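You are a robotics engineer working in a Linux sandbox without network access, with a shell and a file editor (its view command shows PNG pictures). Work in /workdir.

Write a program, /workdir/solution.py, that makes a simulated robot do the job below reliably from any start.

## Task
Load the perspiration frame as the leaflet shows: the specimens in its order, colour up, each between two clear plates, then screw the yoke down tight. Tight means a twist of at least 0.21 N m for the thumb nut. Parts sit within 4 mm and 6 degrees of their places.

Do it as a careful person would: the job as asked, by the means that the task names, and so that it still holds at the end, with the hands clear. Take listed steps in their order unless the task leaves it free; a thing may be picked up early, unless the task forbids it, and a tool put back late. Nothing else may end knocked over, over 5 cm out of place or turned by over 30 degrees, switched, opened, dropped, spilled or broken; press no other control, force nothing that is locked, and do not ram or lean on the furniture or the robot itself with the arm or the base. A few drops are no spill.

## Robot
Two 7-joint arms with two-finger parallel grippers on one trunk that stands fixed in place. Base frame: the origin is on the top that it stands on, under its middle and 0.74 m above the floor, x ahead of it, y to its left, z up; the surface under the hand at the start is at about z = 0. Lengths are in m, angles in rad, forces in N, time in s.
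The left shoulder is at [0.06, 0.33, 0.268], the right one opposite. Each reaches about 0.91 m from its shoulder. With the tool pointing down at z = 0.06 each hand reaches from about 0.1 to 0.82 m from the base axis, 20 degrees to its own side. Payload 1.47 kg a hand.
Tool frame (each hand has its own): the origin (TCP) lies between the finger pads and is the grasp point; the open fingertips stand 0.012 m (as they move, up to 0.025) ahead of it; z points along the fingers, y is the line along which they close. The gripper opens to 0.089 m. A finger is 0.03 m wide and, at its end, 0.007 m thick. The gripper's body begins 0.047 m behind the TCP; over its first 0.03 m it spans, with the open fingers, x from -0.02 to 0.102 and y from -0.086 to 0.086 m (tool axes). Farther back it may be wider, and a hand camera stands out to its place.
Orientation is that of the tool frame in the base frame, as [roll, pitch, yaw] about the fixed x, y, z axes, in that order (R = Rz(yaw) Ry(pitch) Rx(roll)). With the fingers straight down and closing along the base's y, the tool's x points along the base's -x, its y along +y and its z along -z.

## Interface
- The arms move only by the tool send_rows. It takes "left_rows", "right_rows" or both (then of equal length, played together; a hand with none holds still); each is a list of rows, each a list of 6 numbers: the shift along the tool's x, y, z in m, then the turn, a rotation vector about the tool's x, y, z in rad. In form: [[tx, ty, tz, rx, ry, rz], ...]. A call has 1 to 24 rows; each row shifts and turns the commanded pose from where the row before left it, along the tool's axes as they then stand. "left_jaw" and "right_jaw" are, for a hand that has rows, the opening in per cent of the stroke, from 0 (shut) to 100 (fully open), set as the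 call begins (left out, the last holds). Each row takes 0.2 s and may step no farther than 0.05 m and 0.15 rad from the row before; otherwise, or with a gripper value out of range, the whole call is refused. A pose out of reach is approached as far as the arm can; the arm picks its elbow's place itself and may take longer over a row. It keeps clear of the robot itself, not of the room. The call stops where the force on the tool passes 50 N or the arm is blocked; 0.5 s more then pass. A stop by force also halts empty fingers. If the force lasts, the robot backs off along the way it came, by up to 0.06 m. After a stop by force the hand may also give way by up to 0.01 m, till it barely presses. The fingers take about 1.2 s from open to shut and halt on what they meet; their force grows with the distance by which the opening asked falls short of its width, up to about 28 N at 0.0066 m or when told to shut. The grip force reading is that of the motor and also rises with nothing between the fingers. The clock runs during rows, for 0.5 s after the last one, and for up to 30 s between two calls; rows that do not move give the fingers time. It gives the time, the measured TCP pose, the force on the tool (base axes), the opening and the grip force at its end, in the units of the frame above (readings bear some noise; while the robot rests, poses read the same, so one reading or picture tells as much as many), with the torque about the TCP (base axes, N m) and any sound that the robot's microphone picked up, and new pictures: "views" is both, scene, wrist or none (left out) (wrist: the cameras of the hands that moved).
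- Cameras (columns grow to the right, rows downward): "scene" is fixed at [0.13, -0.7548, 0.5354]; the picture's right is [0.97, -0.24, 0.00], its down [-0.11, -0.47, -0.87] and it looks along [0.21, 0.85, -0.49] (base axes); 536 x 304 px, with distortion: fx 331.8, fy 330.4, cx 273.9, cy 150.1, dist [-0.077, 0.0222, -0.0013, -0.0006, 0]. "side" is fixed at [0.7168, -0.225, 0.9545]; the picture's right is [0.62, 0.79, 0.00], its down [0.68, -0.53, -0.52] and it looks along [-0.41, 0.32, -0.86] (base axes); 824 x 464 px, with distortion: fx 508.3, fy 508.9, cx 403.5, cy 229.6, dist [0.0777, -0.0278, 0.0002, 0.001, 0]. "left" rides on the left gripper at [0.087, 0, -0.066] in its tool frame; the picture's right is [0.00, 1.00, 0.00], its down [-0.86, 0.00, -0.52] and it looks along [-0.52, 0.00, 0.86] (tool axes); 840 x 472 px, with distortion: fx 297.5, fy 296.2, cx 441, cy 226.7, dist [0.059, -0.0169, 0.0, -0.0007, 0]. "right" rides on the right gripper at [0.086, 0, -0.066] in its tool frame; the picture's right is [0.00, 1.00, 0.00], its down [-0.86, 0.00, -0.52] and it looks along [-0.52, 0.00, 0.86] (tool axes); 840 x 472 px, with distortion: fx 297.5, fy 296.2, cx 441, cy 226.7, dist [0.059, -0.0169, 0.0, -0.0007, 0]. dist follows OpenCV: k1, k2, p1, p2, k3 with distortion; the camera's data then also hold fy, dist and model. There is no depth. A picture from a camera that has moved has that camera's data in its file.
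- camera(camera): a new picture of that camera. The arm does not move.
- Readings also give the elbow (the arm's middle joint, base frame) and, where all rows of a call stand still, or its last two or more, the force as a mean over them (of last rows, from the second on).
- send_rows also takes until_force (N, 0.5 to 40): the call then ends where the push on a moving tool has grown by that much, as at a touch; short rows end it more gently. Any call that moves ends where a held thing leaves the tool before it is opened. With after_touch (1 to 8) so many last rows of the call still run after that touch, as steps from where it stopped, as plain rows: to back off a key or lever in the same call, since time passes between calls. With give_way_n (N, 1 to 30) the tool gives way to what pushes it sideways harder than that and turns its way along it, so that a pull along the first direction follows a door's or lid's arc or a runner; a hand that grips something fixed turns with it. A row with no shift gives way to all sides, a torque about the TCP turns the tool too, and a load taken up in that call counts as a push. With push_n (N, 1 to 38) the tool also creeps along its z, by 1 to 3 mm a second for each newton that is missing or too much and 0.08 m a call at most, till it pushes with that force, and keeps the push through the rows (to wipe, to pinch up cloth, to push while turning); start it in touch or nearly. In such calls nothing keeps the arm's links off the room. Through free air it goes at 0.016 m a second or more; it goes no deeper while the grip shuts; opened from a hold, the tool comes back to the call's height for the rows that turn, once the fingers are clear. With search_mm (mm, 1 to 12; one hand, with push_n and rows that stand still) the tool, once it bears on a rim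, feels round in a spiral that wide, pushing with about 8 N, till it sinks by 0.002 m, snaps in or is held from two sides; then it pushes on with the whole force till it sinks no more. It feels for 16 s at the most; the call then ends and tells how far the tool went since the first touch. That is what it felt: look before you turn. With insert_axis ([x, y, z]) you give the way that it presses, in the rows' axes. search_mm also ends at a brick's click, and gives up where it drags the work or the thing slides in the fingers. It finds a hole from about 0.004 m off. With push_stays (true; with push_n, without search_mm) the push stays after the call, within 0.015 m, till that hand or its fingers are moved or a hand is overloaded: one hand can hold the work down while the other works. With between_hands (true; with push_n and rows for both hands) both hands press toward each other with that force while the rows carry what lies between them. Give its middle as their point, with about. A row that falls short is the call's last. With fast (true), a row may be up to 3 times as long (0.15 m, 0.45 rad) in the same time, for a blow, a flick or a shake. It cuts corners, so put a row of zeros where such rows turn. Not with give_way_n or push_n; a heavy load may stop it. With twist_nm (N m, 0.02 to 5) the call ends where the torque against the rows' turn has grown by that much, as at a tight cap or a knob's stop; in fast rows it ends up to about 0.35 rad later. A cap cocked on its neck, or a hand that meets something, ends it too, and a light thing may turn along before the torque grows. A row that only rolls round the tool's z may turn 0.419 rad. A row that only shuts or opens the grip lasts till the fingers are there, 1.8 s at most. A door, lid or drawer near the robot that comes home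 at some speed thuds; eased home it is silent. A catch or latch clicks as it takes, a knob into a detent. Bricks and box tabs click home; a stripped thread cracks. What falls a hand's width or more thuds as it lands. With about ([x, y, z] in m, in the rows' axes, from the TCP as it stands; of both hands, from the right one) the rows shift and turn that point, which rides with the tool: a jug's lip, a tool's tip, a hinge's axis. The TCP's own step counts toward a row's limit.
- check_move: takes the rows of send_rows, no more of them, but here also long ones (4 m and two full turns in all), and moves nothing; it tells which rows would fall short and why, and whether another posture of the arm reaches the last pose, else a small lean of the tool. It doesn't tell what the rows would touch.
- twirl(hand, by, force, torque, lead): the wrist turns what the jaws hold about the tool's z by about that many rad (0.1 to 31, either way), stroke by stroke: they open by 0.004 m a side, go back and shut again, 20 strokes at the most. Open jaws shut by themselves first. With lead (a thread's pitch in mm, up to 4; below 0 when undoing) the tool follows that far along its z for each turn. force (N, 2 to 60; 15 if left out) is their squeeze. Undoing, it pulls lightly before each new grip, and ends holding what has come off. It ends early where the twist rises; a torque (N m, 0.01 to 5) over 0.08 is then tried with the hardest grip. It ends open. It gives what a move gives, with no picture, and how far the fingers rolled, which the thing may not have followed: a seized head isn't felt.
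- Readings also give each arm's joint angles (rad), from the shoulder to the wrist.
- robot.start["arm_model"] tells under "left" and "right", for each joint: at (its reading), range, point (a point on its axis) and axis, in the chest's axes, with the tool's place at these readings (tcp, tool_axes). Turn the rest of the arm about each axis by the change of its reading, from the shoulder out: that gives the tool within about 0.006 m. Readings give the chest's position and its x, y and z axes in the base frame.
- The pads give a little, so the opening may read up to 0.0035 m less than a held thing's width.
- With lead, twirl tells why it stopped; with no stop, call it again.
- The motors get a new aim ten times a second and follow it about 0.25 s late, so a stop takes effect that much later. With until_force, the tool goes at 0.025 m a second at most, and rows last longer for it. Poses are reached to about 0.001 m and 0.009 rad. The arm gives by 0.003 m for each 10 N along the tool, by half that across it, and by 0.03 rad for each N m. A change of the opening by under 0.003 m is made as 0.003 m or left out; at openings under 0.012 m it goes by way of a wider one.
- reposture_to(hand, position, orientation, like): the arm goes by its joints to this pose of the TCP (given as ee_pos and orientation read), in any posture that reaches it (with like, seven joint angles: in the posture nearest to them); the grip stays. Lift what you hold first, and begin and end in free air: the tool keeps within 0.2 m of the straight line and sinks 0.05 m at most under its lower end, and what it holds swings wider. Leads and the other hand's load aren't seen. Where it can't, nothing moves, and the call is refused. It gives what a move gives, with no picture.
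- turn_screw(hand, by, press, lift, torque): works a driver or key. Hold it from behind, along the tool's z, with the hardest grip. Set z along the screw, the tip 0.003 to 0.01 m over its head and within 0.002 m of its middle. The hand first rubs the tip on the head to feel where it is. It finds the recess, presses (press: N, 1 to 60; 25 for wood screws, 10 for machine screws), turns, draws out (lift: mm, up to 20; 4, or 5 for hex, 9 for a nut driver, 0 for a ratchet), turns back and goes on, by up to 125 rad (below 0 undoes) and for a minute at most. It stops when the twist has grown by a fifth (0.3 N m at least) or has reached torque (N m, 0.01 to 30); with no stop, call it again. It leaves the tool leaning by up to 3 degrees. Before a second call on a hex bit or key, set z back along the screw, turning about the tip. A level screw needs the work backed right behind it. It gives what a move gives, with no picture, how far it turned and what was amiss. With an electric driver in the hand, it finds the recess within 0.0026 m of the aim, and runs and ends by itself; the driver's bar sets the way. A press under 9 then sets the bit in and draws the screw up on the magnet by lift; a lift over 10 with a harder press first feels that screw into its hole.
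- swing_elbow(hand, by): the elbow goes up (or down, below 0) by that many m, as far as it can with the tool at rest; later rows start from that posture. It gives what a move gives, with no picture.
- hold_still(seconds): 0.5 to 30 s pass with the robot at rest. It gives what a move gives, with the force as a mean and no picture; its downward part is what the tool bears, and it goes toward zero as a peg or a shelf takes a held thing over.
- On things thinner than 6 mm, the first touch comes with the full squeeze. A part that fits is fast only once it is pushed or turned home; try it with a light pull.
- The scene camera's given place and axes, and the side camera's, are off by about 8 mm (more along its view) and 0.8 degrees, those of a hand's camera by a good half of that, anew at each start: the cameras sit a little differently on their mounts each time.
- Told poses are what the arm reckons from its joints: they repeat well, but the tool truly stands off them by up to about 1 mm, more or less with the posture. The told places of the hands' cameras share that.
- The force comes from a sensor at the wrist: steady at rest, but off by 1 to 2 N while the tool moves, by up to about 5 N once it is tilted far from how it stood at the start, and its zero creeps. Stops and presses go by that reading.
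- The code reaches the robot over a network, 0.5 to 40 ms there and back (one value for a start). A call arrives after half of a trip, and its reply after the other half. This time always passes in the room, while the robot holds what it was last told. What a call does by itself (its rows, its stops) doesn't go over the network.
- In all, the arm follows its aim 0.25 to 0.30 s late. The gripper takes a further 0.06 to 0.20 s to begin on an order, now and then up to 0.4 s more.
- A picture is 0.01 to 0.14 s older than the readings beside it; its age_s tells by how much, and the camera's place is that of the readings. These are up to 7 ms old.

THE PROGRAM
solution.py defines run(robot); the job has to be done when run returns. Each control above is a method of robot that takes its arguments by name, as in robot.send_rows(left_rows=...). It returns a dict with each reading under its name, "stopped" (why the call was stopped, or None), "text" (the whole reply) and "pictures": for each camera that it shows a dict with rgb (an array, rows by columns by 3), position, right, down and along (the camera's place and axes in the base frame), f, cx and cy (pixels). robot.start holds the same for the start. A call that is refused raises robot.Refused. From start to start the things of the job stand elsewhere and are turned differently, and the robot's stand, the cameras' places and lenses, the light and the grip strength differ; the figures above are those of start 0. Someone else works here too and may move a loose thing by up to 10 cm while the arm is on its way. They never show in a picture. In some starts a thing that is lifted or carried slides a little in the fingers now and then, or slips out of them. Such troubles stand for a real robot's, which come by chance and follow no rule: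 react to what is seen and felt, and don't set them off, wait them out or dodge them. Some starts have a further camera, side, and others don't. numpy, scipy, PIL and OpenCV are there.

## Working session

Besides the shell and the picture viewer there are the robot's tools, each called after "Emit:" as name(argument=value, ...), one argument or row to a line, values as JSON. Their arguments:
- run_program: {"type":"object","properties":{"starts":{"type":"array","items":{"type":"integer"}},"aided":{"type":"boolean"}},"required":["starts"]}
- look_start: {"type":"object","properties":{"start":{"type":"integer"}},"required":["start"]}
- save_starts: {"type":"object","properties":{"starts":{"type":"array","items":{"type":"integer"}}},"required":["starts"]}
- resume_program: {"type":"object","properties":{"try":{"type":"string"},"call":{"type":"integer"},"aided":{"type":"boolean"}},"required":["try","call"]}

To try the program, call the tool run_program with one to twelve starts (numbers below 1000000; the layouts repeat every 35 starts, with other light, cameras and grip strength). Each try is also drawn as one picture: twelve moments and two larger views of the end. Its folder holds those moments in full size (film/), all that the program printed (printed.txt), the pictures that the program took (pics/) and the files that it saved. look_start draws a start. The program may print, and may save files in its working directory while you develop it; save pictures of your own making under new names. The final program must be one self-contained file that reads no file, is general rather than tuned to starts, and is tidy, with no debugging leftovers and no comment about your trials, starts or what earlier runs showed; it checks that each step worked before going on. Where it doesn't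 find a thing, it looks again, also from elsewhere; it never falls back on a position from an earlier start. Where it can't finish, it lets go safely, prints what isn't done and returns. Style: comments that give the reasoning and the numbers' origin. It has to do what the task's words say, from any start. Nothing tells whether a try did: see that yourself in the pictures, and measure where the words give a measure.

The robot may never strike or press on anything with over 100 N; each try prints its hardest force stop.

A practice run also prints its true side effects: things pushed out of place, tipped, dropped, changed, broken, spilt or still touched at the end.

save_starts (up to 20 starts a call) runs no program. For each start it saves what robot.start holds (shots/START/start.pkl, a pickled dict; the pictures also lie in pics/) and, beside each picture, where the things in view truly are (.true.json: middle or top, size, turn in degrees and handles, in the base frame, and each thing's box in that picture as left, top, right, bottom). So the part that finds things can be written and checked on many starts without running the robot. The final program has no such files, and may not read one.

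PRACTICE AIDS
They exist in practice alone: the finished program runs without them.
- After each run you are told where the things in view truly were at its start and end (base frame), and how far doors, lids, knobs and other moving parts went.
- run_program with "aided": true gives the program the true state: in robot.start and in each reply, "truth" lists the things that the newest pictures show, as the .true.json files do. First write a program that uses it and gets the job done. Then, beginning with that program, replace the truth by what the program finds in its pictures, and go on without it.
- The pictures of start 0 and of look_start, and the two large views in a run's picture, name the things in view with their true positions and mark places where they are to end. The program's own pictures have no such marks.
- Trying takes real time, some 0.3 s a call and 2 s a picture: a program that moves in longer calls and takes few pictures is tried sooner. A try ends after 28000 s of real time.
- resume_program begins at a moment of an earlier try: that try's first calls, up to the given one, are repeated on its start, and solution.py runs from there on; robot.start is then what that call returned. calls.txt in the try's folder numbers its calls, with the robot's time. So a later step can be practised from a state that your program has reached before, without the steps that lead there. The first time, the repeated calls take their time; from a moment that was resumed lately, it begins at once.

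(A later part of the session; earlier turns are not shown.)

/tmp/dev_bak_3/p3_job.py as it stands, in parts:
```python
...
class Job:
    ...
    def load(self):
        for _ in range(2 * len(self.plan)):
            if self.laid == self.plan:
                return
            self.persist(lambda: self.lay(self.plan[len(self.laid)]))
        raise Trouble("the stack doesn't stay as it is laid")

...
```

View /workdir/view/stack58.png

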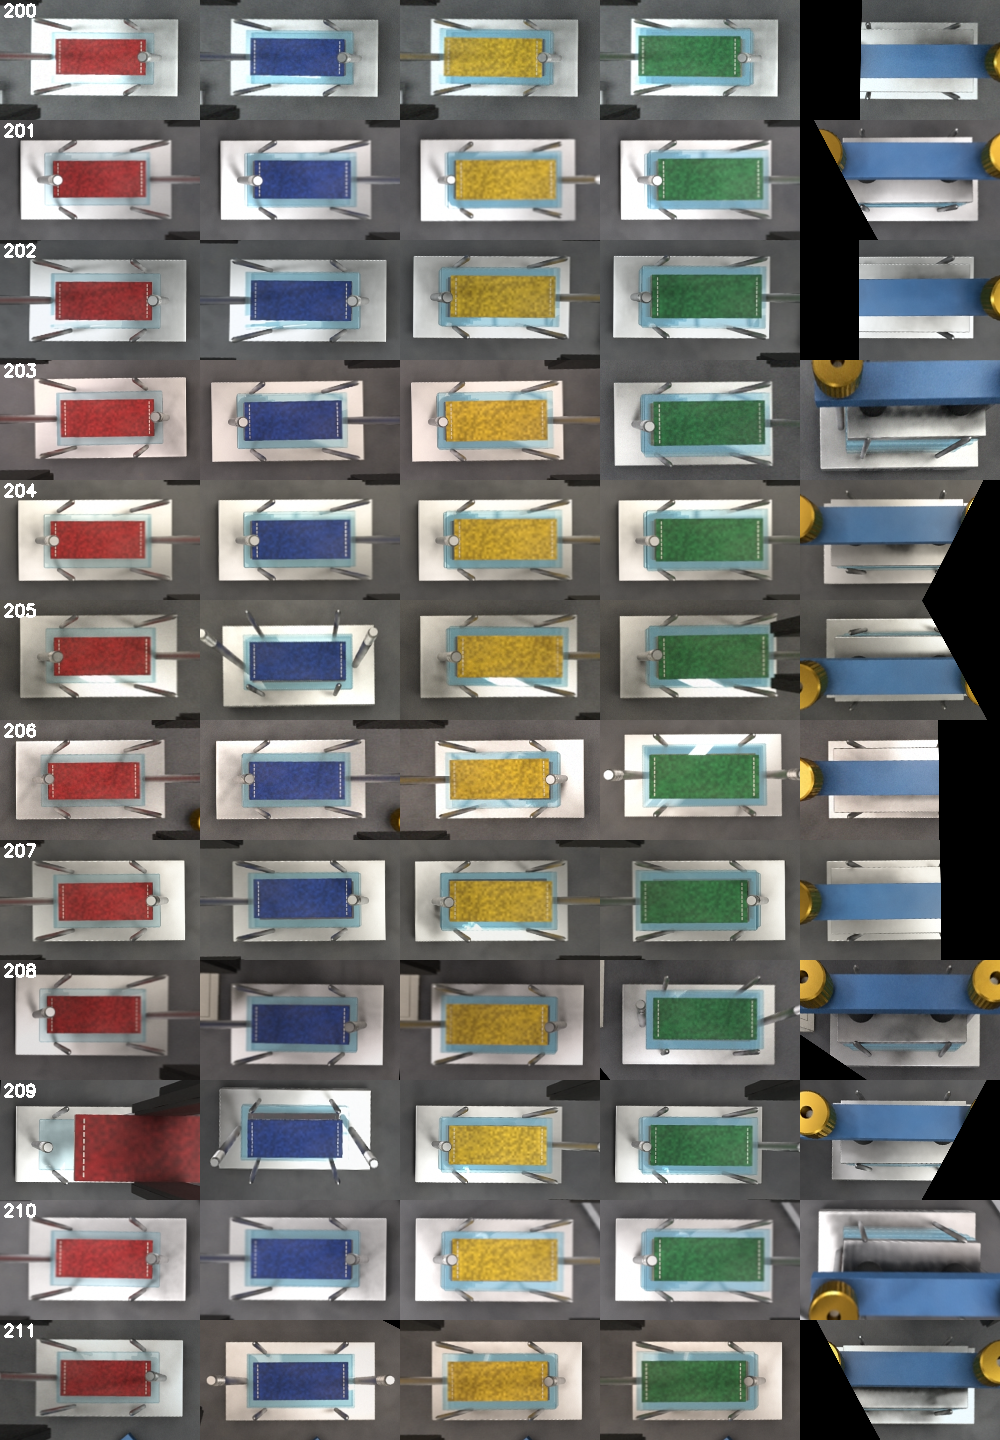

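```bash
cd /workdir && cat > tools/leafpics.py <<'E'
"""The leaflet of each run, from the first hand picture that leans toward it, squared up by the program's own geometry."""
import sys, glob, json, os, cv2, numpy as np
tiles = []
for run in sorted(glob.glob(f'runs/{sys.argv[1]}')):
    files = sorted(glob.glob(f'{run}/pics/*_left.png') + glob.glob(f'{run}/pics/*_right.png'), key=lambda f: int(os.path.basename(f).split('_')[0]))
    for f in files[10:]:
        c = json.load(open(f[:-3] + 'json'))
        if c['position'][2] > .4 and c['along'][2] < -.95 and c['position'][0] > .45: break
    else: f = files[10]
    im = cv2.imread(f); im = cv2.resize(im[:330, 170:710], None, fx=.8, fy=.8, interpolation=cv2.INTER_AREA)
    cv2.putText(im, run[-3:], (3, 18), 0, .6, (0, 0, 255), 2); tiles.append(im)
tiles += [tiles[0] * 0] * (-len(tiles) % 3)
cv2.imwrite(sys.argv[2], np.vstack([np.hstack(tiles[i:i + 3]) for i in range(0, len(tiles), 3)]))
E
python3 tools/leafpics.py '058_*' view/leaf58.png; grep -h -i "twirl" runs/057_start175/log.txt | tail -4 | cut -c1-260
```

```text
  [679] twirl stopped: the twist at the wrist rose to the torque asked for
[679]   twirl 0.0625 0.27 True 2.618 4 39.8
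  [688] twirl stopped: the twist at the wrist rose to the torque asked for
[688]   twirl -0.0625 0.27 True 0.349 2 39.0
```

View /workdir/view/leaf58.png

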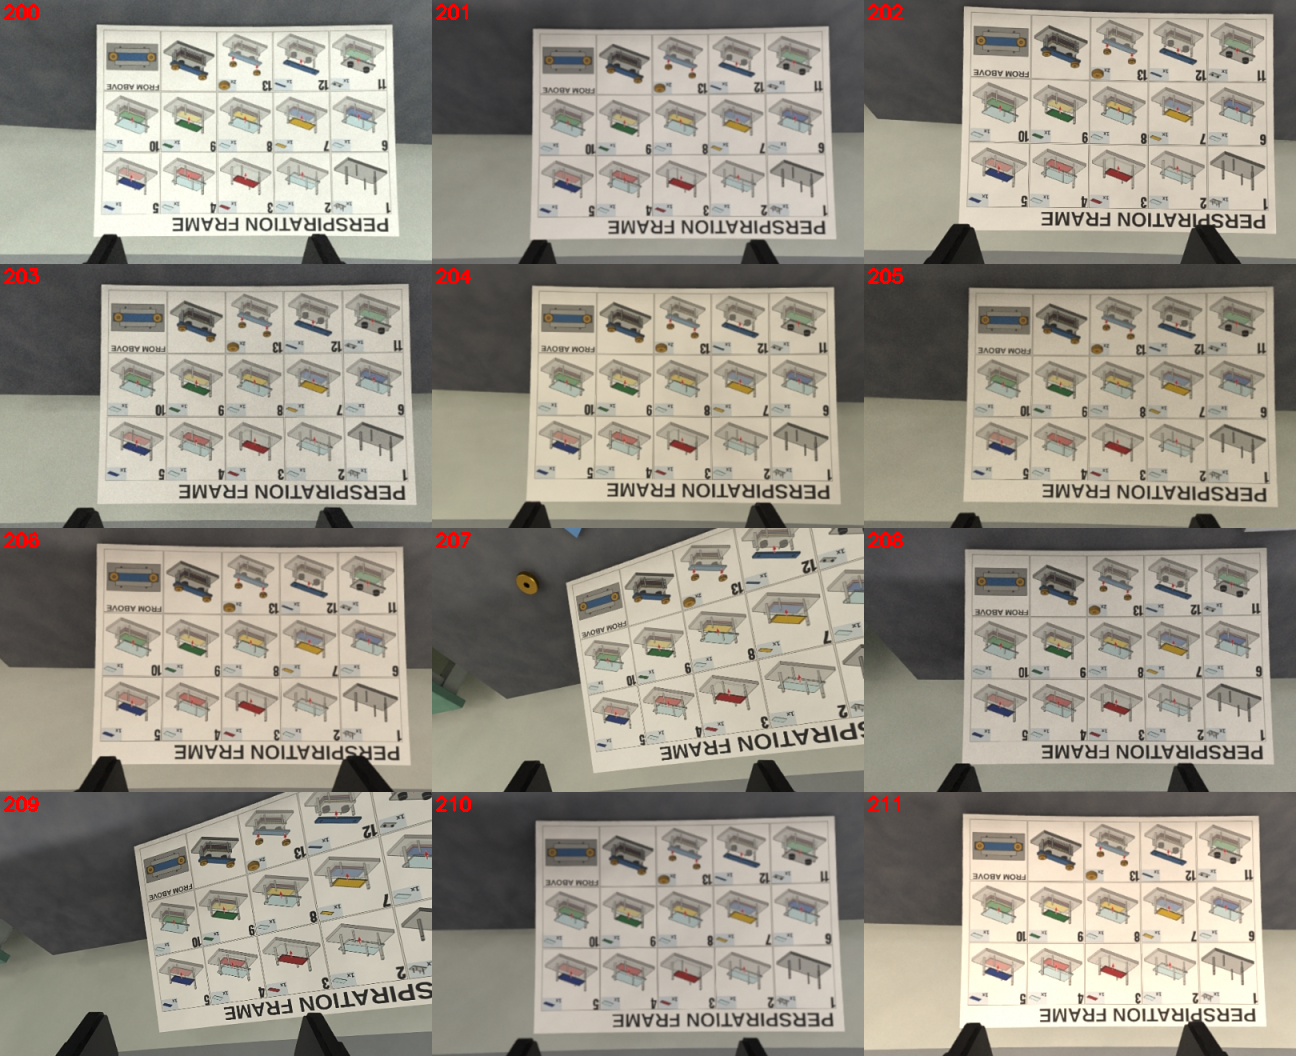

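Emit:
run_program(
  starts=[212,213,214,215,216,217,218,219,220,221,222,223],
  aided=false,
)

```text
start 212: the program ran to its end; ended at 1500 s after 818 calls; force stops 0; side effects: none; picture: runs/059_start212/film.png
truly, at the start (base frame, m): frame base middle [0.18, 0.108, 0.045], turned 54.0 degrees; acrylic plate middle [0.204, 0.298, 0.015], turned 2.0 degrees; webbing specimen middle [0.247, -0.205, 0.013], turned -12.0 degrees; acrylic plate middle [0.201, 0.388, 0.015], turned 2.0 degrees; webbing specimen middle [0.277, -0.062, 0.013], turned -12.0 degrees; acrylic plate middle [0.198, 0.478, 0.015], turned 2.0 degrees; webbing specimen middle [0.232, -0.277, 0.013], turned -12.0 degrees; acrylic plate middle [0.46, 0.376, 0.015], turned -3.0 degrees; webbing specimen middle [0.262, -0.134, 0.013], turned -12.0 degrees; acrylic plate middle [0.466, 0.466, 0.015], turned -3.0 degrees; pressure plate middle [0.455, 0.286, 0.023], turned -3.0 degrees; yoke bar middle [0.438, -0.199, 0.004], turned 152.0 degrees; thumb nut middle [0.361, 0.175, 0.008], turned 137.0 degrees; thumb nut middle [0.452, 0.083, 0.008], turned -11.0 degrees; leaflet middle [0.653, 0.062, 0.133], turned -87.0 degrees; plate rest middle [0.46, 0.376, 0.006], turned -93.0 degrees
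truly, at the end (base frame, m): frame base middle [0.18, 0.108, 0.045], turned 54.0 degrees; acrylic plate middle [0.181, 0.108, 0.046], turned 55.0 degrees; webbing specimen middle [0.18, 0.108, 0.02], turned 54.0 degrees; acrylic plate middle [0.18, 0.107, 0.039], turned 54.0 degrees; webbing specimen middle [0.181, 0.107, 0.028], turned 54.0 degrees; acrylic plate middle [0.18, 0.107, 0.031], turned -126.0 degrees; webbing specimen middle [0.181, 0.107, 0.035], turned 54.0 degrees; acrylic plate middle [0.18, 0.107, 0.024], turned 54.0 degrees; webbing specimen middle [0.181, 0.107, 0.042], turned 54.0 degrees; acrylic plate middle [0.18, 0.108, 0.016], turned -126.0 degrees; pressure plate middle [0.181, 0.108, 0.06], turned -126.0 degrees; yoke bar middle [0.18, 0.108, 0.074], turned 55.0 degrees; thumb nut middle [0.144, 0.057, 0.086], turned -62.0 degrees; thumb nut middle [0.217, 0.159, 0.086], turned -90.0 degrees
the clear plate has slipped out of the fingers; looking again

start 213: the program ran to its end; ended at 1396 s after 837 calls; force stops 0; side effects: none; picture: runs/059_start213/film.png
truly, at the start (base frame, m): frame base middle [0.28, -0.232, 0.045], turned -180.0 degrees; acrylic plate middle [0.178, -0.001, 0.015], turned -5.0 degrees; webbing specimen middle [0.251, -0.529, 0.013], turned 15.0 degrees; acrylic plate middle [0.185, 0.089, 0.015], turned -5.0 degrees; webbing specimen middle [0.214, -0.388, 0.013], turned 15.0 degrees; acrylic plate middle [0.193, 0.178, 0.015], turned -5.0 degrees; webbing specimen middle [0.269, -0.6, 0.013], turned 15.0 degrees; acrylic plate middle [0.44, 0.122, 0.015], turned -9.0 degrees; webbing specimen middle [0.233, -0.458, 0.013], turned 15.0 degrees; acrylic plate middle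 [0.454, 0.211, 0.015], turned -9.0 degrees; pressure plate middle [0.426, 0.034, 0.023], turned -9.0 degrees; yoke bar middle [0.447, -0.242, 0.004], turned 100.0 degrees; thumb nut middle [0.403, -0.491, 0.008], turned -144.0 degrees; thumb nut middle [0.23, -0.089, 0.008], turned -85.0 degrees; plate rest middle [0.44, 0.122, 0.006], turned -99.0 degrees; leaflet middle [0.658, -0.188, 0.133], turned -89.0 degrees
truly, at the end (base frame, m): frame base middle [0.291, -0.208, 0.045], turned 163.0 degrees; acrylic plate middle [0.293, -0.208, 0.031], turned -17.0 degrees; webbing specimen middle [0.292, -0.207, 0.02], turned 163.0 degrees; acrylic plate middle [0.292, -0.208, 0.024], turned -17.0 degrees; webbing specimen middle [0.293, -0.207, 0.027], turned 163.0 degrees; acrylic plate middle [0.291, -0.208, 0.046], turned -16.0 degrees; webbing specimen middle [0.291, -0.209, 0.035], turned 163.0 degrees; acrylic plate middle [0.291, -0.208, 0.016], turned -17.0 degrees; webbing specimen middle [0.292, -0.209, 0.042], turned 163.0 degrees; acrylic plate middle [0.291, -0.209, 0.038], turned -17.0 degrees; pressure plate middle [0.291, -0.208, 0.059], turned -17.0 degrees; yoke bar middle [0.292, -0.209, 0.074], turned 163.0 degrees; thumb nut middle [0.596, -0.414, 0.015], turned 55.0 degrees; thumb nut middle [0.23, -0.089, 0.008], turned -85.0 degrees; plate rest middle [0.242, -0.494, 0.006], turned -75.0 degrees
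the blue specimen has slipped out of the fingers; looking again
the clear plate has slipped out of the fingers; looking again
the thumb nut has slipped out of the fingers; looking again
the thumb nut is out of reach; looking again
the thumb nut is out of reach; looking again
the thumb nut is out of reach; looking again
the thumb nut is out of reach; looking again
the thumb nut is out of reach; looking again
the thumb nut is out of reach; looking again
Stopped: the thumb nut is out of reach. Not done: fit a thumb nut, fit a thumb nut, tighten the nuts.

start 214: the program ran to its end; ended at 1859 s after 888 calls; force stops 0; side effects: none; picture: runs/059_start214/film.png
truly, at the start (base frame, m): frame base middle [0.525, -0.111, 0.045], turned 104.0 degrees; acrylic plate middle [0.372, -0.099, 0.015], turned 109.0 degrees; webbing specimen middle [0.818, -0.094, 0.013], turned 108.0 degrees; acrylic plate middle [0.287, -0.128, 0.015], turned 109.0 degrees; webbing specimen middle [0.679, -0.138, 0.013], turned 108.0 degrees; acrylic plate middle [0.201, -0.157, 0.015], turned 109.0 degrees; webbing specimen middle [0.887, -0.071, 0.013], turned 108.0 degrees; acrylic plate middle [0.263, 0.129, 0.015], turned 90.0 degrees; webbing specimen middle [0.748, -0.116, 0.013], turned 108.0 degrees; acrylic plate middle [0.173, 0.13, 0.015], turned 90.0 degrees; pressure plate middle [0.353, 0.129, 0.023], turned 90.0 degrees; yoke bar middle [0.542, 0.041, 0.004], turned -163.0 degrees; thumb nut middle [0.723, 0.037, 0.008], turned -1.0 degrees; thumb nut middle [0.637, 0.123, 0.008], turned 28.0 degrees; plate rest middle [0.287, -0.128, 0.006], turned 19.0 degrees; plate rest middle [0.263, 0.129, 0.006], turned 0.0 degrees
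truly, at the end (base frame, m): frame base middle [0.524, -0.111, 0.045], turned 104.0 degrees; acrylic plate middle [0.524, -0.11, 0.031], turned 103.0 degrees; webbing specimen middle [0.525, -0.111, 0.02], turned 104.0 degrees; acrylic plate middle [0.526, -0.111, 0.016], turned 104.0 degrees; webbing specimen middle [0.525, -0.111, 0.028], turned 103.0 degrees; acrylic plate middle [0.525, -0.111, 0.046], turned 104.0 degrees; webbing specimen middle [0.525, -0.11, 0.035], turned 104.0 degrees; acrylic plate middle [0.526, -0.111, 0.024], turned 104.0 degrees; webbing specimen middle [0.525, -0.111, 0.042], turned 104.0 degrees; acrylic plate middle [0.526, -0.111, 0.039], turned 104.0 degrees; pressure plate middle [0.525, -0.111, 0.06], turned 104.0 degrees; yoke bar middle [0.525, -0.11, 0.074], turned 104.0 degrees; thumb nut middle [0.539, -0.171, 0.086], turned 113.0 degrees; thumb nut middle [0.51, -0.05, 0.086], turned 51.0 degrees; leaflet middle [0.64, 0.272, 0.133], turned 2.0 degrees
the clear plate has slipped out of the fingers; looking again
the green specimen has slipped out of the fingers; looking again
the green specimen has slipped out of the fingers; looking again
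the pressure plate has slipped out of the fingers; looking again

start 215: the program ran to its end; ended at 1431 s after 757 calls; force stops 0; side effects: none; picture: runs/059_start215/film.png
truly, at the start (base frame, m): frame base middle [0.401, 0.126, 0.045], turned -179.0 degrees; acrylic plate middle [0.212, 0.216, 0.015], turned -3.0 degrees; webbing specimen middle [0.221, -0.245, 0.013], turned -24.0 degrees; acrylic plate middle [0.217, 0.306, 0.015], turned -3.0 degrees; webbing specimen middle [0.28, -0.111, 0.013], turned -24.0 degrees; acrylic plate middle [0.222, 0.396, 0.015], turned -3.0 degrees; webbing specimen middle [0.192, -0.312, 0.013], turned -24.0 degrees; acrylic plate middle [0.44, 0.376, 0.015], turned -7.0 degrees; webbing specimen middle [0.251, -0.178, 0.013], turned -24.0 degrees; acrylic plate middle [0.45, 0.465, 0.015], turned -7.0 degrees; pressure plate middle [0.429, 0.286, 0.023], turned -7.0 degrees; yoke bar middle [0.443, -0.061, 0.004], turned -10.0 degrees; thumb nut middle [0.113, 0.079, 0.008], turned -80.0 degrees; thumb nut middle [0.418, -0.198, 0.008], turned -78.0 degrees; leaflet middle [0.648, -0.045, 0.133], turned -93.0 degrees; plate rest middle [0.44, 0.376, 0.006], turned -97.0 degrees
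truly, at the end (base frame, m): frame base middle [0.401, 0.127, 0.045], turned -179.0 degrees; acrylic plate middle [0.402, 0.127, 0.031], turned 1.0 degrees; webbing specimen middle [0.401, 0.126, 0.02], turned 1.0 degrees; acrylic plate middle [0.401, 0.127, 0.039], turned 2.0 degrees; webbing specimen middle [0.403, 0.126, 0.028], turned 2.0 degrees; acrylic plate middle [0.4, 0.126, 0.046], turned -179.0 degrees; webbing specimen middle [0.401, 0.129, 0.035], turned 2.0 degrees; acrylic plate middle [0.402, 0.126, 0.024], turned 1.0 degrees; webbing specimen middle [0.401, 0.127, 0.042], turned 1.0 degrees; acrylic plate middle [0.402, 0.126, 0.016], turned 2.0 degrees; pressure plate middle [0.402, 0.126, 0.06], turned 1.0 degrees; yoke bar middle [0.402, 0.126, 0.074], turned 1.0 degrees; thumb nut middle [0.338, 0.125, 0.086], turned -125.0 degrees; thumb nut middle [0.463, 0.128, 0.086], turned 31.0 degrees

start 216: the program ran to its end; ended at 1557 s after 760 calls; force stops 0; side effects: none; picture: runs/059_start216/film.png
truly, at the start (base frame, m): frame base middle [0.277, 0.166, 0.045], turned -169.0 degrees; acrylic plate middle [0.242, 0.382, 0.015], turned 19.0 degrees; webbing specimen middle [0.202, -0.15, 0.013], turned -9.0 degrees; acrylic plate middle [0.213, 0.467, 0.015], turned 19.0 degrees; webbing specimen middle [0.225, -0.006, 0.013], turned -9.0 degrees; acrylic plate middle [0.184, 0.552, 0.015], turned 19.0 degrees; webbing specimen middle [0.191, -0.222, 0.013], turned -9.0 degrees; acrylic plate middle [0.411, 0.501, 0.015], turned 18.0 degrees; webbing specimen middle [0.214, -0.078, 0.013], turned -9.0 degrees; acrylic plate middle [0.382, 0.586, 0.015], turned 18.0 degrees; pressure plate middle [0.439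, 0.415, 0.023], turned 18.0 degrees; yoke bar middle [0.351, -0.188, 0.004], turned 91.0 degrees; thumb nut middle [0.423, 0.138, 0.008], turned -49.0 degrees; thumb nut middle [0.324, 0.044, 0.008], turned -58.0 degrees; plate rest middle [0.411, 0.501, 0.006], turned -72.0 degrees; leaflet middle [0.585, 0.121, 0.133], turned -90.0 degrees
truly, at the end (base frame, m): frame base middle [0.276, 0.166, 0.045], turned -169.0 degrees; acrylic plate middle [0.277, 0.165, 0.046], turned -169.0 degrees; webbing specimen middle [0.277, 0.165, 0.02], turned 11.0 degrees; acrylic plate middle [0.277, 0.165, 0.039], turned -169.0 degrees; webbing specimen middle [0.277, 0.165, 0.028], turned 11.0 degrees; acrylic plate middle [0.277, 0.166, 0.031], turned 11.0 degrees; webbing specimen middle [0.278, 0.165, 0.035], turned 11.0 degrees; acrylic plate middle [0.277, 0.165, 0.024], turned 11.0 degrees; webbing specimen middle [0.276, 0.166, 0.042], turned 11.0 degrees; acrylic plate middle [0.278, 0.166, 0.016], turned 10.0 degrees; pressure plate middle [0.277, 0.165, 0.06], turned -169.0 degrees; yoke bar middle [0.277, 0.166, 0.074], turned 11.0 degrees; thumb nut middle [0.338, 0.178, 0.086], turned -80.0 degrees; thumb nut middle [0.215, 0.154, 0.086], turned -87.0 degrees; plate rest middle [0.411, 0.501, 0.006], turned -72.0 degrees; plate rest middle [0.213, 0.467, 0.006], turned -71.0 degrees
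the clear plate has slipped out of the fingers; looking again
the clear plate has slipped out of the fingers; looking again
the green specimen has slipped out of the fingers; looking again
the thumb nut has slipped out of the fingers; looking again

start 217: the program ran to its end; ended at 1590 s after 800 calls; force stops 0; side effects: none; picture: runs/059_start217/film.png
truly, at the start (base frame, m): frame base middle [0.262, 0.098, 0.045], turned -99.0 degrees; acrylic plate middle [0.212, 0.258, 0.015], turned -5.0 degrees; webbing specimen middle [0.299, -0.257, 0.013], turned -4.0 degrees; acrylic plate middle [0.219, 0.348, 0.015], turned -5.0 degrees; webbing specimen middle [0.308, -0.111, 0.013], turned -4.0 degrees; acrylic plate middle [0.227, 0.437, 0.015], turned -5.0 degrees; webbing specimen middle [0.294, -0.33, 0.013], turned -4.0 degrees; acrylic plate middle [0.459, 0.378, 0.015], turned 1.0 degrees; webbing specimen middle [0.304, -0.184, 0.013], turned -4.0 degrees; acrylic plate middle [0.456, 0.468, 0.015], turned 1.0 degrees; pressure plate middle [0.461, 0.288, 0.023], turned 1.0 degrees; yoke bar middle [0.474, -0.273, 0.004], turned -140.0 degrees; thumb nut middle [0.189, -0.056, 0.008], turned -79.0 degrees; thumb nut middle [0.397, -0.123, 0.008], turned -43.0 degrees; plate rest middle [0.459, 0.378, 0.006], turned -89.0 degrees; leaflet middle [0.653, 0.052, 0.133], turned -87.0 degrees
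truly, at the end (base frame, m): frame base middle [0.262, 0.098, 0.045], turned -99.0 degrees; acrylic plate middle [0.262, 0.098, 0.031], turned 81.0 degrees; webbing specimen middle [0.262, 0.097, 0.02], turned 81.0 degrees; acrylic plate middle [0.262, 0.098, 0.046], turned -99.0 degrees; webbing specimen middle [0.262, 0.097, 0.028], turned 81.0 degrees; acrylic plate middle [0.263, 0.097, 0.039], turned -99.0 degrees; webbing specimen middle [0.262, 0.097, 0.035], turned 81.0 degrees; acrylic plate middle [0.263, 0.098, 0.024], turned -99.0 degrees; webbing specimen middle [0.263, 0.098, 0.042], turned 81.0 degrees; acrylic plate middle [0.263, 0.098, 0.016], turned -99.0 degrees; pressure plate middle [0.263, 0.098, 0.06], turned -99.0 degrees; yoke bar middle [0.263, 0.097, 0.074], turned 81.0 degrees; thumb nut middle [0.252, 0.036, 0.086], turned 149.0 degrees; thumb nut middle [0.272, 0.159, 0.086], turned -60.0 degrees
the clear plate has slipped out of the fingers; looking again
the clear plate has slipped out of the fingers; looking again
the clear plate has slipped out of the fingers; looking again

start 218: the program ran to its end; ended at 1336 s after 685 calls; force stops 0; side effects: none; picture: runs/059_start218/film.png
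truly, at the start (base frame, m): frame base middle [0.383, 0.189, 0.045], turned 114.0 degrees; acrylic plate middle [0.295, 0.385, 0.015], turned 12.0 degrees; webbing specimen middle [0.308, -0.11, 0.013], turned 4.0 degrees; acrylic plate middle [0.275, 0.473, 0.015], turned 12.0 degrees; webbing specimen middle [0.298, 0.036, 0.013], turned 4.0 degrees; acrylic plate middle [0.256, 0.561, 0.015], turned 12.0 degrees; webbing specimen middle [0.313, -0.182, 0.013], turned 4.0 degrees; acrylic plate middle [0.455, 0.481, 0.015], turned 3.0 degrees; webbing specimen middle [0.303, -0.037, 0.013], turned 4.0 degrees; acrylic plate middle [0.45, 0.571, 0.015], turned 3.0 degrees; pressure plate middle [0.459, 0.391, 0.023], turned 3.0 degrees; yoke bar middle [0.432, -0.157, 0.004], turned -77.0 degrees; thumb nut middle [0.224, 0.112, 0.008], turned -153.0 degrees; thumb nut middle [0.508, 0.062, 0.008], turned -112.0 degrees; leaflet middle [0.655, 0.2, 0.133], turned -90.0 degrees; plate rest middle [0.455, 0.481, 0.006], turned -87.0 degrees
truly, at the end (base frame, m): frame base middle [0.383, 0.189, 0.045], turned 114.0 degrees; acrylic plate middle [0.382, 0.189, 0.046], turned -66.0 degrees; webbing specimen middle [0.382, 0.189, 0.02], turned 115.0 degrees; acrylic plate middle [0.382, 0.189, 0.039], turned -66.0 degrees; webbing specimen middle [0.383, 0.189, 0.028], turned 114.0 degrees; acrylic plate middle [0.383, 0.19, 0.031], turned -66.0 degrees; webbing specimen middle [0.383, 0.189, 0.035], turned 114.0 degrees; acrylic plate middle [0.382, 0.189, 0.024], turned -66.0 degrees; webbing specimen middle [0.383, 0.19, 0.042], turned 114.0 degrees; acrylic plate middle [0.382, 0.188, 0.016], turned -66.0 degrees; pressure plate middle [0.383, 0.19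, 0.06], turned -66.0 degrees; yoke bar middle [0.382, 0.189, 0.074], turned -66.0 degrees; thumb nut middle [0.408, 0.132, 0.086], turned -67.0 degrees; thumb nut middle [0.357, 0.246, 0.086], turned -2.0 degrees; plate rest middle [0.275, 0.473, 0.006], turned -78.0 degrees; plate rest middle [0.455, 0.481, 0.006], turned -87.0 degrees
the blue specimen has slipped out of the fingers; looking again

start 219: the program ran to its end; ended at 1250 s after 657 calls; force stops 0; side effects: none; picture: runs/059_start219/film.png
truly, at the start (base frame, m): frame base middle [0.318, 0.194, 0.045], turned 79.0 degrees; acrylic plate middle [0.308, 0.41, 0.015], turned 27.0 degrees; webbing specimen middle [0.192, -0.137, 0.013], turned -8.0 degrees; acrylic plate middle [0.268, 0.49, 0.015], turned 27.0 degrees; webbing specimen middle [0.212, 0.007, 0.013], turned -8.0 degrees; acrylic plate middle [0.227, 0.571, 0.015], turned 27.0 degrees; webbing specimen middle [0.182, -0.21, 0.013], turned -8.0 degrees; acrylic plate middle [0.476, 0.452, 0.015], turned -5.0 degrees; webbing specimen middle [0.202, -0.065, 0.013], turned -8.0 degrees; acrylic plate middle [0.484, 0.542, 0.015], turned -5.0 degrees; pressure plate middle [0.452, 0.347, 0.023], turned 174.0 degrees; yoke bar middle [0.445, -0.214, 0.004], turned 174.0 degrees; thumb nut middle [0.495, 0.165, 0.008], turned 11.0 degrees; thumb nut middle [0.467, 0.241, 0.008], turned 10.0 degrees; leaflet middle [0.639, 0.12, 0.133], turned -90.0 degrees; plate rest middle [0.476, 0.452, 0.006], turned -95.0 degrees
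truly, at the end (base frame, m): frame base middle [0.317, 0.194, 0.045], turned 80.0 degrees; acrylic plate middle [0.317, 0.195, 0.046], turned -100.0 degrees; webbing specimen middle [0.318, 0.194, 0.02], turned 80.0 degrees; acrylic plate middle [0.317, 0.195, 0.039], turned -100.0 degrees; webbing specimen middle [0.318, 0.194, 0.028], turned 80.0 degrees; acrylic plate middle [0.318, 0.195, 0.031], turned -100.0 degrees; webbing specimen middle [0.318, 0.194, 0.035], turned 80.0 degrees; acrylic plate middle [0.318, 0.194, 0.024], turned -101.0 degrees; webbing specimen middle [0.318, 0.195, 0.042], turned 80.0 degrees; acrylic plate middle [0.318, 0.195, 0.016], turned -100.0 degrees; pressure plate middle [0.318, 0.194, 0.06], turned 80.0 degrees; yoke bar middle [0.318, 0.195, 0.075], turned 79.0 degrees; thumb nut middle [0.329, 0.256, 0.086], turned 45.0 degrees; thumb nut middle [0.306, 0.133, 0.086], turned 163.0 degrees; plate rest middle [0.268, 0.49, 0.006], turned -63.0 degrees; plate rest middle [0.476, 0.452, 0.006], turned -95.0 degrees

start 220: the program ran to its end; ended at 1630 s after 759 calls; force stops 0; side effects: none; picture: runs/059_start220/film.png
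truly, at the start (base frame, m): frame base middle [0.458, -0.153, 0.045], turned -7.0 degrees; acrylic plate middle [0.284, -0.118, 0.015], turned 79.0 degrees; webbing specimen middle [0.761, -0.065, 0.013], turned 90.0 degrees; acrylic plate middle [0.195, -0.101, 0.015], turned 79.0 degrees; webbing specimen middle [0.615, -0.065, 0.013], turned 90.0 degrees; acrylic plate middle [0.107, -0.085, 0.015], turned 79.0 degrees; webbing specimen middle [0.834, -0.065, 0.013], turned 90.0 degrees; acrylic plate middle [0.204, 0.119, 0.015], turned 92.0 degrees; webbing specimen middle [0.688, -0.065, 0.013], turned 90.0 degrees; acrylic plate middle [0.114, 0.117, 0.015], turned 92.0 degrees; pressure plate middle [0.312, 0.111, 0.023], turned 73.0 degrees; yoke bar middle [0.477, 0.079, 0.004], turned -166.0 degrees; thumb nut middle [0.676, 0.124, 0.008], turned 117.0 degrees; thumb nut middle [0.606, -0.203, 0.008], turned -19.0 degrees; leaflet middle [0.578, 0.299, 0.133], turned -1.0 degrees; plate rest middle [0.204, 0.119, 0.006], turned 2.0 degrees
truly, at the end (base frame, m): frame base middle [0.458, -0.153, 0.045], turned -7.0 degrees; acrylic plate middle [0.458, -0.153, 0.039], turned -8.0 degrees; webbing specimen middle [0.458, -0.153, 0.02], turned 173.0 degrees; acrylic plate middle [0.458, -0.154, 0.016], turned -7.0 degrees; webbing specimen middle [0.458, -0.153, 0.028], turned 173.0 degrees; acrylic plate middle [0.458, -0.153, 0.031], turned 172.0 degrees; webbing specimen middle [0.458, -0.153, 0.035], turned 173.0 degrees; acrylic plate middle [0.458, -0.154, 0.024], turned -7.0 degrees; webbing specimen middle [0.459, -0.153, 0.042], turned 173.0 degrees; acrylic plate middle [0.459, -0.153, 0.046], turned -7.0 degrees; pressure plate middle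 [0.458, -0.153, 0.059], turned -7.0 degrees; yoke bar middle [0.458, -0.154, 0.074], turned 173.0 degrees; thumb nut middle [0.396, -0.145, 0.086], turned 24.0 degrees; thumb nut middle [0.52, -0.161, 0.086], turned 172.0 degrees; leaflet middle [0.578, 0.301, 0.133], turned -1.0 degrees

start 221: the program ran to its end; ended at 1816 s after 958 calls; force stops 0; side effects: none; picture: runs/059_start221/film.png
truly, at the start (base frame, m): frame base middle [0.173, 0.093, 0.045], turned -23.0 degrees; acrylic plate middle [0.216, 0.311, 0.015], turned -7.0 degrees; webbing specimen middle [0.21, -0.248, 0.013], turned -20.0 degrees; acrylic plate middle [0.226, 0.4, 0.015], turned -7.0 degrees; webbing specimen middle [0.261, -0.111, 0.013], turned -20.0 degrees; acrylic plate middle [0.237, 0.489, 0.015], turned -7.0 degrees; webbing specimen middle [0.185, -0.316, 0.013], turned -20.0 degrees; acrylic plate middle [0.452, 0.404, 0.015], turned 1.0 degrees; webbing specimen middle [0.236, -0.18, 0.013], turned -20.0 degrees; acrylic plate middle [0.45, 0.494, 0.015], turned 1.0 degrees; pressure plate middle [0.455, 0.314, 0.023], turned 1.0 degrees; yoke bar middle [0.438, 0.042, 0.004], turned 145.0 degrees; thumb nut middle [0.345, -0.214, 0.008], turned -178.0 degrees; thumb nut middle [0.46, -0.107, 0.008], turned 40.0 degrees; leaflet middle [0.653, -0.006, 0.133], turned -86.0 degrees; plate rest middle [0.223, -0.214, 0.006], turned -110.0 degrees
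truly, at the end (base frame, m): frame base middle [0.173, 0.093, 0.045], turned -24.0 degrees; acrylic plate middle [0.172, 0.093, 0.046], turned -24.0 degrees; webbing specimen middle [0.174, 0.092, 0.02], turned 156.0 degrees; acrylic plate middle [0.174, 0.093, 0.039], turned -24.0 degrees; webbing specimen middle [0.175, 0.093, 0.028], turned -24.0 degrees; acrylic plate middle [0.174, 0.094, 0.031], turned -24.0 degrees; webbing specimen middle [0.176, 0.094, 0.035], turned 157.0 degrees; acrylic plate middle [0.174, 0.092, 0.024], turned -24.0 degrees; webbing specimen middle [0.173, 0.093, 0.042], turned -23.0 degrees; acrylic plate middle [0.174, 0.093, 0.016], turned -24.0 degrees; pressure plate middle [0.174, 0.092, 0.059], turned 156.0 degrees; yoke bar middle [0.172, 0.093, 0.074], turned 156.0 degrees; thumb nut middle [0.23, 0.068, 0.086], turned -69.0 degrees; thumb nut middle [0.116, 0.118, 0.086], turned 117.0 degrees
the red specimen has slipped out of the fingers; looking again
the yellow specimen has slipped out of the fingers; looking again
the right hand falls short; looking again

start 222: the program ran to its end; ended at 1495 s after 795 calls; force stops 0; side effects: none; picture: runs/059_start222/film.png
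truly, at the start (base frame, m): frame base middle [0.24, 0.117, 0.045], turned 165.0 degrees; acrylic plate middle [0.206, 0.346, 0.015], turned 12.0 degrees; webbing specimen middle [0.202, -0.151, 0.013], turned -6.0 degrees; acrylic plate middle [0.187, 0.434, 0.015], turned 12.0 degrees; webbing specimen middle [0.216, -0.006, 0.013], turned -6.0 degrees; acrylic plate middle [0.167, 0.522, 0.015], turned 12.0 degrees; webbing specimen middle [0.195, -0.224, 0.013], turned -6.0 degrees; acrylic plate middle [0.44, 0.308, 0.015], turned 2.0 degrees; webbing specimen middle [0.209, -0.078, 0.013], turned -6.0 degrees; acrylic plate middle [0.437, 0.398, 0.015], turned 2.0 degrees; pressure plate middle [0.443, 0.218, 0.023], turned 2.0 degrees; yoke bar middle [0.428, -0.213, 0.004], turned 21.0 degrees; thumb nut middle [0.427, -0.021, 0.008], turned 137.0 degrees; thumb nut middle [0.484, -0.096, 0.008], turned -132.0 degrees; leaflet middle [0.627, 0.025, 0.133], turned -88.0 degrees; plate rest middle [0.44, 0.308, 0.006], turned -88.0 degrees
truly, at the end (base frame, m): frame base middle [0.24, 0.117, 0.045], turned 165.0 degrees; acrylic plate middle [0.241, 0.117, 0.046], turned -15.0 degrees; webbing specimen middle [0.242, 0.118, 0.02], turned -15.0 degrees; acrylic plate middle [0.241, 0.118, 0.039], turned 165.0 degrees; webbing specimen middle [0.242, 0.118, 0.028], turned -15.0 degrees; acrylic plate middle [0.241, 0.118, 0.031], turned -15.0 degrees; webbing specimen middle [0.241, 0.115, 0.035], turned -15.0 degrees; acrylic plate middle [0.241, 0.118, 0.016], turned -15.0 degrees; webbing specimen middle [0.241, 0.117, 0.042], turned -15.0 degrees; acrylic plate middle [0.241, 0.118, 0.024], turned -15.0 degrees; pressure plate middle [0.24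, 0.118, 0.06], turned -15.0 degrees; yoke bar middle [0.24, 0.118, 0.074], turned 165.0 degrees; thumb nut middle [0.18, 0.134, 0.086], turned -134.0 degrees; thumb nut middle [0.301, 0.101, 0.086], turned 55.0 degrees
the yellow specimen has slipped out of the fingers; looking again

start 223: the program ran to its end; ended at 1424 s after 712 calls; force stops 0; side effects: none; picture: runs/059_start223/film.png
truly, at the start (base frame, m): frame base middle [0.252, 0.137, 0.045], turned -168.0 degrees; acrylic plate middle [0.231, 0.292, 0.015], turned -8.0 degrees; webbing specimen middle [0.285, -0.211, 0.013], turned 0.0 degrees; acrylic plate middle [0.243, 0.381, 0.015], turned -8.0 degrees; webbing specimen middle [0.285, -0.065, 0.013], turned 0.0 degrees; acrylic plate middle [0.255, 0.471, 0.015], turned -8.0 degrees; webbing specimen middle [0.285, -0.284, 0.013], turned 0.0 degrees; acrylic plate middle [0.442, 0.322, 0.015], turned -4.0 degrees; webbing specimen middle [0.285, -0.138, 0.013], turned 0.0 degrees; acrylic plate middle [0.448, 0.412, 0.015], turned -4.0 degrees; pressure plate middle [0.437, 0.232, 0.023], turned -4.0 degrees; yoke bar middle [0.367, -0.206, 0.004], turned -91.0 degrees; thumb nut middle [0.539, -0.244, 0.008], turned -123.0 degrees; thumb nut middle [0.106, -0.211, 0.008], turned -71.0 degrees; plate rest middle [0.442, 0.322, 0.006], turned -94.0 degrees; plate rest middle [0.285, -0.175, 0.006], turned -90.0 degrees
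truly, at the end (base frame, m): frame base middle [0.252, 0.138, 0.045], turned -168.0 degrees; acrylic plate middle [0.253, 0.139, 0.039], turned 12.0 degrees; webbing specimen middle [0.253, 0.138, 0.02], turned -169.0 degrees; acrylic plate middle [0.252, 0.137, 0.046], turned -169.0 degrees; webbing specimen middle [0.252, 0.138, 0.028], turned 12.0 degrees; acrylic plate middle [0.252, 0.138, 0.031], turned -169.0 degrees; webbing specimen middle [0.252, 0.139, 0.035], turned 12.0 degrees; acrylic plate middle [0.253, 0.138, 0.024], turned 12.0 degrees; webbing specimen middle [0.253, 0.138, 0.042], turned 12.0 degrees; acrylic plate middle [0.253, 0.137, 0.016], turned 11.0 degrees; pressure plate middle [0.252, 0.138, 0.06], turned 12.0 degrees; yoke bar middle [0.252, 0.137, 0.074], turned 12.0 degrees; thumb nut middle [0.313, 0.15, 0.086], turned -121.0 degrees; thumb nut middle [0.191, 0.125, 0.086], turned 29.0 degrees
the green specimen has slipped out of the fingers; looking again
the left hand falls short; looking again
```

```bash
cd /workdir && ls runs/059_start213/pics | grep png | sort -n | tail -40 | tr '\n' ' '; grep -c . runs/059_start213/calls.txt; sed -n '560,700p' runs/059_start213/calls.txt | awk '{printf "%s:%s ", $1, substr($4,1,4)}'; cat tools/res.sh; cat dev/resume.py; cat dev/r_two.py; cat dev/main_dev.py
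```

```text
706_right.png 709_right.png 712_right.png 717_right.png 720_right.png 723_right.png 726_right.png 730_right.png 733_right.png 748_right.png 752_right.png 755_right.png 769_right.png 772_right.png 776_right.png 793_right.png 796_right.png 799_right.png 802_right.png 807_right.png 810_right.png 813_right.png 816_right.png 823_right.png 827_right.png 833_right.png 836_right.png 843_right.png 846_right.png 849_right.png 865_right.png 868_right.png 872_right.png 876_right.png 880_right.png 883_right.png 886_right.png 889_right.png 893_right.png 896_right.png 837
560:send 561:send 562:chec 563:send 564:send 565:send 566:send 567:send 568:send 569:chec 570:send 571:came 572:chec 573:send 574:came 575:chec 576:send 577:came 578:chec 579:send 580:came 581:chec 582:send 583:came 584:send 585:send 586:send 587:send 588:send 589:send 590:send 591:send 592:chec 593:send 594:came 595:send 596:send 597:send 598:send 599:send 600:send 601:send 602:send 603:send 604:send 605:send 606:send 607:chec 608:send 609:came 610:chec 611:send 612:came 613:send 614:send 615:send 616:send 617:send 618:send 619:chec 620:send 621:came 622:chec 623:send 624:send 625:came 626:chec 627:send 628:came 629:chec 630:send 631:chec 632:send 633:send 634:send 635:send 636:send 637:send 638:send 639:send 640:send 641:send 642:chec 643:send 644:came 645:chec 646:send 647:came 648:chec 649:send 650:send 651:came 652:chec 653:send 654:came 655:chec 656:send 657:came 658:chec 659:send 660:send 661:came 662:chec 663:send 664:came 665:chec 666:send 667:came 668:chec 669:send 670:came 671:chec 672:send 673:send 674:came 675:chec 676:send 677:came 678:chec 679:send 680:chec 681:send 682:send 683:send 684:send 685:send 686:send 687:send 688:send 689:chec 690:send 691:came 692:chec 693:send 694:send 695:came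 696:chec 697:send 698:came 699:chec 700:send # res.sh RUN KEY "x,y,z"
cd /workdir; sed "s/PLACE/[$3]/" dev/r9.tpl > dev/r9.py; python3 dev/resume.py runs/$1 $2 r9.py | tail -n +2
# usage: resume.py run_dir call main_file  -> builds solution.py with the state embedded
import sys,pickle,base64,zlib,subprocess
d,n,main=sys.argv[1],int(sys.argv[2]),sys.argv[3]
S=pickle.load(open(d+'/states.pkl','rb')); print(list(S)); S=dict(S[n],bare=S[n].get('bare',S.get('bare')),truth=None)
open('/workdir/dev/_resume.py','w').write("\nimport base64,zlib\nSAVED=pickle.loads(zlib.decompress(base64.b64decode(%r)))\n"%base64.b64encode(zlib.compress(pickle.dumps(S)))+open('/workdir/dev/'+main).read())
subprocess.run(['sh','/workdir/dev/build.sh','_resume.py'])

def run(robot):
    spy, job = restore(robot, SAVED)
    def work():
        n = len(job.laid) + 1
        trouble = None
        for _ in range(6):
            try:
                if trouble: job.recover(trouble)
                job.step(); trouble = None
            except (Trouble, robot.Refused) as e:
                trouble = e; log('  NOTE', e)
            if len(job.laid) >= n: break
    drive(spy, job, work)

def run(robot):
    robot=Spy(robot); drive(robot,Job(robot))
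```

```bash
cd /workdir && python3 - <<'E'
import cv2, json, numpy as np, glob, os
files = sorted(glob.glob('runs/059_start213/pics/*_right.png'), key=lambda f:int(os.path.basename(f).split('_')[0]))
P=np.array([.596,-.414,.015]); out=[]
for f in files:
    n=int(os.path.basename(f).split('_')[0])
    if n<680: continue
    c=json.load(open(f[:-3]+'json')); d=P-c['position']; X,Y,Z=(d@np.array(c[k]) for k in('right','down','along'))
    out.append((n,f,np.round(c['position'],2).tolist(),round(X/Z*c['f']+c['cx']),round(Y/Z*c['fy']+c['cy'])))
for o in out[:22]: print(o[0],o[2:])
t=[cv2.resize(cv2.imread(o[1]),None,fx=.62,fy=.62,interpolation=cv2.INTER_AREA) for o in out if o[0] in (723,726,730,733)]
cv2.imwrite('view/a.png',np.vstack([np.hstack(t[:2]),np.hstack(t[2:])]))
E
cat dev/hook.py | head -120; cat dev/r9.tpl
```

```text
682 ([0.48, -0.54, 0.27], 213, 24)
699 ([0.65, -0.33, 0.27], 456, 201)
702 ([0.52, -0.34, 0.27], 435, 205)
706 ([0.65, -0.46, 0.27], 449, 176)
709 ([0.65, -0.48, 0.27], 441, 185)
712 ([0.66, -0.35, 0.27], 448, 193)
717 ([0.52, -0.47, 0.27], 435, 191)
720 ([0.28, -0.29, 0.3], 18, 15)
723 ([0.57, -0.5, 0.27], 436, 185)
726 ([0.66, -0.42, 0.27], 449, 186)
730 ([0.52, -0.35, 0.27], 439, 200)
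733 ([0.22, -0.15, 0.3], 472, 419)
748 ([0.56, -0.32, 0.27], 440, 202)
752 ([0.54, -0.48, 0.27], 433, 185)
755 ([0.65, -0.46, 0.27], 449, 183)
769 ([0.57, -0.5, 0.27], 443, 187)
772 ([0.66, -0.43, 0.38], 447, 188)
776 ([0.54, -0.34, 0.27], 436, 194)
793 ([0.56, -0.49, 0.27], 443, 188)
796 ([0.66, -0.4, 0.27], 447, 192)
799 ([0.54, -0.33, 0.27], 439, 193)
802 ([0.55, -0.34, 0.27], 435, 186)

# ---- development logging
import pickle, time, builtins
def say(*a):
    with open('log.txt','a') as f: builtins.print(*a,file=f)
class Spy:
    def __init__(s, robot):
        s.r=robot; s.start=robot.start; s.Refused=robot.Refused; s.log=[]; s.tag=''; s.n=0; s.troubles=0; s.inject=None; s.trace=open('trace.txt','w'); s.count={}; s.truth=robot.start.get('truth'); s.state={}
        s.note(robot.start)
        global SPY; SPY=s
    def note(s,rep):
        if rep.get('truth'): s.truth=rep['truth']
        s.state.update({k:v for k,v in rep.items() if k not in('pictures','arm_model','text','truth')})
        for cam,p in rep.get('pictures',{}).items():
            k=s.count[cam]=s.count.get(cam,-1)+1
            s.log.append(dict({a:b for a,b in p.items() if a!='rgb'},cam=cam,k=k,n=s.n,tag=s.tag,state=dict(s.state),truth=rep.get('truth')))
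    def __getattr__(s,name):
        def f(**k):
            s.n+=1
            if name=='camera':
                import sys; f=sys._getframe(2); s.tag=f.f_code.co_name
            rep=s.inject(s,name,k) if s.inject else None
            try:
                if rep is None: rep=getattr(s.r,name)(**k)
            except s.Refused as e: s.n-=1; say('  [%d] NOTE REFUSED'%s.n,name,e,np.round(k.get('like',[]),2)); raise
            s.note(rep)
            h=k.get('hand') or ('left' if 'left_rows' in k else 'right' if 'right_rows' in k else None)
            if h and name!='check_move': builtins.print(s.n,name[:4],h[0],len(k.get(h+'_rows',[])),{a:b for a,b in k.items() if 'rows' not in a and a not in('hand','position','orientation','like')},'t%.1f'%rep['t'],(1000*np.array(rep[h+'_ee_pos'])).round(1),np.array(rep[h+'_ft_force']),'gap %.1f'%(1000*rep[h+'_finger_gap']),np.array(rep[h+'_joint angles']),(rep['stopped'] or '')[:40],file=s.trace,flush=True)
            if rep['stopped'] and 'as much as was asked' not in rep['stopped']: say('  [%d] %s stopped: %s'%(s.n,name,rep['stopped'].split(';')[0]))
            elif rep['stopped'] and VERBOSE: h='left' if 'left_rows' in k else 'right'; say('  [%d] touch z=%.1f'%(s.n,1000*rep[h+'_ee_pos'][2]),rep[h+'_ft_force'],rep[h+'_torque'],rep['stopped'][:22])
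            if name=='reposture_to' and np.abs(np.subtract(k['like'],rep[k['hand']+'_joint angles'])).max()>0.05: say('  [%d] reposture'%s.n,k['hand'],np.round(k['like'],2),rep[k['hand']+'_joint angles'])
            if name=='check_move' and 'short' in rep['text']: say('  [%d] check:'%s.n,rep['text'].split('(row')[-1][:75])
            for l in rep['text'].split('\n'):
                if any(w in l.split(':')[0] for w in('sound','hear','micro')): say('  [%d]'%s.n,l)
            return rep
        return f
    def save(s): pickle.dump(s.log,open('log.pkl','wb'))

np.set_printoptions(precision=2,suppress=True,linewidth=200)
SPY=None; VERBOSE=False
NM={'frame':'frame base','clear plate':'acrylic plate','pressure plate':'pressure plate','yoke':'yoke bar','thumb nut':'thumb nut'}
def six(p): return np.r_[p[:3,3]*1000,np.degrees(rotation_vector(p[:3,:3]))].round(1)
def log(*a,truth=None,view=None):
    x=[]
    if truth and SPY and SPY.truth:
        k,p=truth; c=[t for t in SPY.truth if t['name']==NM.get(k.name,'webbing specimen')]
        if c:
            t=min(c,key=lambda t:np.linalg.norm(np.array(t['centre'])-p[:3,3])); d=apply(inverse(p),t['centre'])*1000
            x=['| true',d[:2].round(1),'foot %.1f'%(t['foot_top_z'][0]*1000-p[2,3]*1000),'yaw %.1f'%np.degrees(wrap(2*(np.radians(t['yaw'])-heading(p)))/2),'tilt',t['tilt']]
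    say('[%d]'%(SPY.n if SPY else 0),*a,*x)

STATES={}
def dump(job):
    st={k:v for k,v in SPY.start.items() if k not in('truth','text')}
    st['pictures']={c:{k:v for k,v in p.items() if k!='rgb'} for c,p in st['pictures'].items()}
    STATES[SPY.n]=dict(start=st,wanted={k.name:v for k,v in job.wanted.items()},parts=[(p.kind.name,p.pose,p.score,p.fallen,p.overturned) for p in job.parts],laid=[k.name for k in job.laid],plan=[k.name for k in job.plan],loads=[a.load and a.load.name for a in job.pilot.arms],
        attrs=copy.deepcopy({k:v for k,v in vars(job).items() if isinstance(v,(float,int,np.ndarray)) or k=='nuts'}),leaflet=job.pilot.leaflet,readings=dict(SPY.state),
        arms=[(a.mount,a.calibrated,a.cast,a.shade,a.grip,a.span) for a in job.pilot.arms],truth=SPY.truth,first=job.first_seen and job.first_seen.pose)
    STATES[SPY.n]['bare']=np.packbits(job.top.bare)
    pickle.dump(STATES,open('states.pkl','wb'))
def restore(robot,S):
    K={k.name:k for k in KIT}; now=dict(robot.start); spy=Spy(robot); spy.start=S['start']; job=Job(spy)
    job.pilot.arms[0].readings.update(S['readings']); job.pilot.arms[0].readings.update(now)
    spy.state.update(S['readings'])
    job.wanted={K[k]:v for k,v in S['wanted'].items()}; job.parts=[Part(K[k],*r) for k,*r in S['parts']]
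    job.laid=[K[k] for k in S['laid']]; job.plan=[K[k] for k in S['plan']]
    b=S['bare']; job.top.bare=np.unpackbits(b)[:567*567].reshape(567,567) if b.ndim==1 else cv2.resize((b>0).astype(np.uint8),(567,567),interpolation=0)
    job.top.rooms=.003*cv2.distanceTransform(job.top.bare,cv2.DIST_L2,5)
    for a,l in zip(job.pilot.arms,S['loads']): a.load=K.get(l); a.target=a.pose
    vars(job).update(S['attrs']); job.first_seen=Part(FRAME,S.get('first',job.frame)); job.pilot.set_room(S['leaflet'])
    for a,r in zip(job.pilot.arms,S['arms']): a.mount,a.calibrated,a.cast,a.shade,a.grip,a.span=r
    return spy,job
def drive(robot,job,work=None):
    t=time.time()
    try: (work or job.work)(); print('DONE')
    except (Trouble,robot.Refused) as e: print('TROUBLE',e); dump(job)
    finally: robot.save(); print('real',round(time.time()-t))
    job.withdraw()

def run(robot):
    spy,job=restore(robot,SAVED)
    def work():
        kind=(job.plan+[NUT])[len(job.laid)]
        job.find_fallen(kind,np.array(PLACE))
        n=len(job.laid)+len(job.nuts)
        while len(job.laid)+len(job.nuts)<=n: job.step()
    drive(spy,job,work)
```

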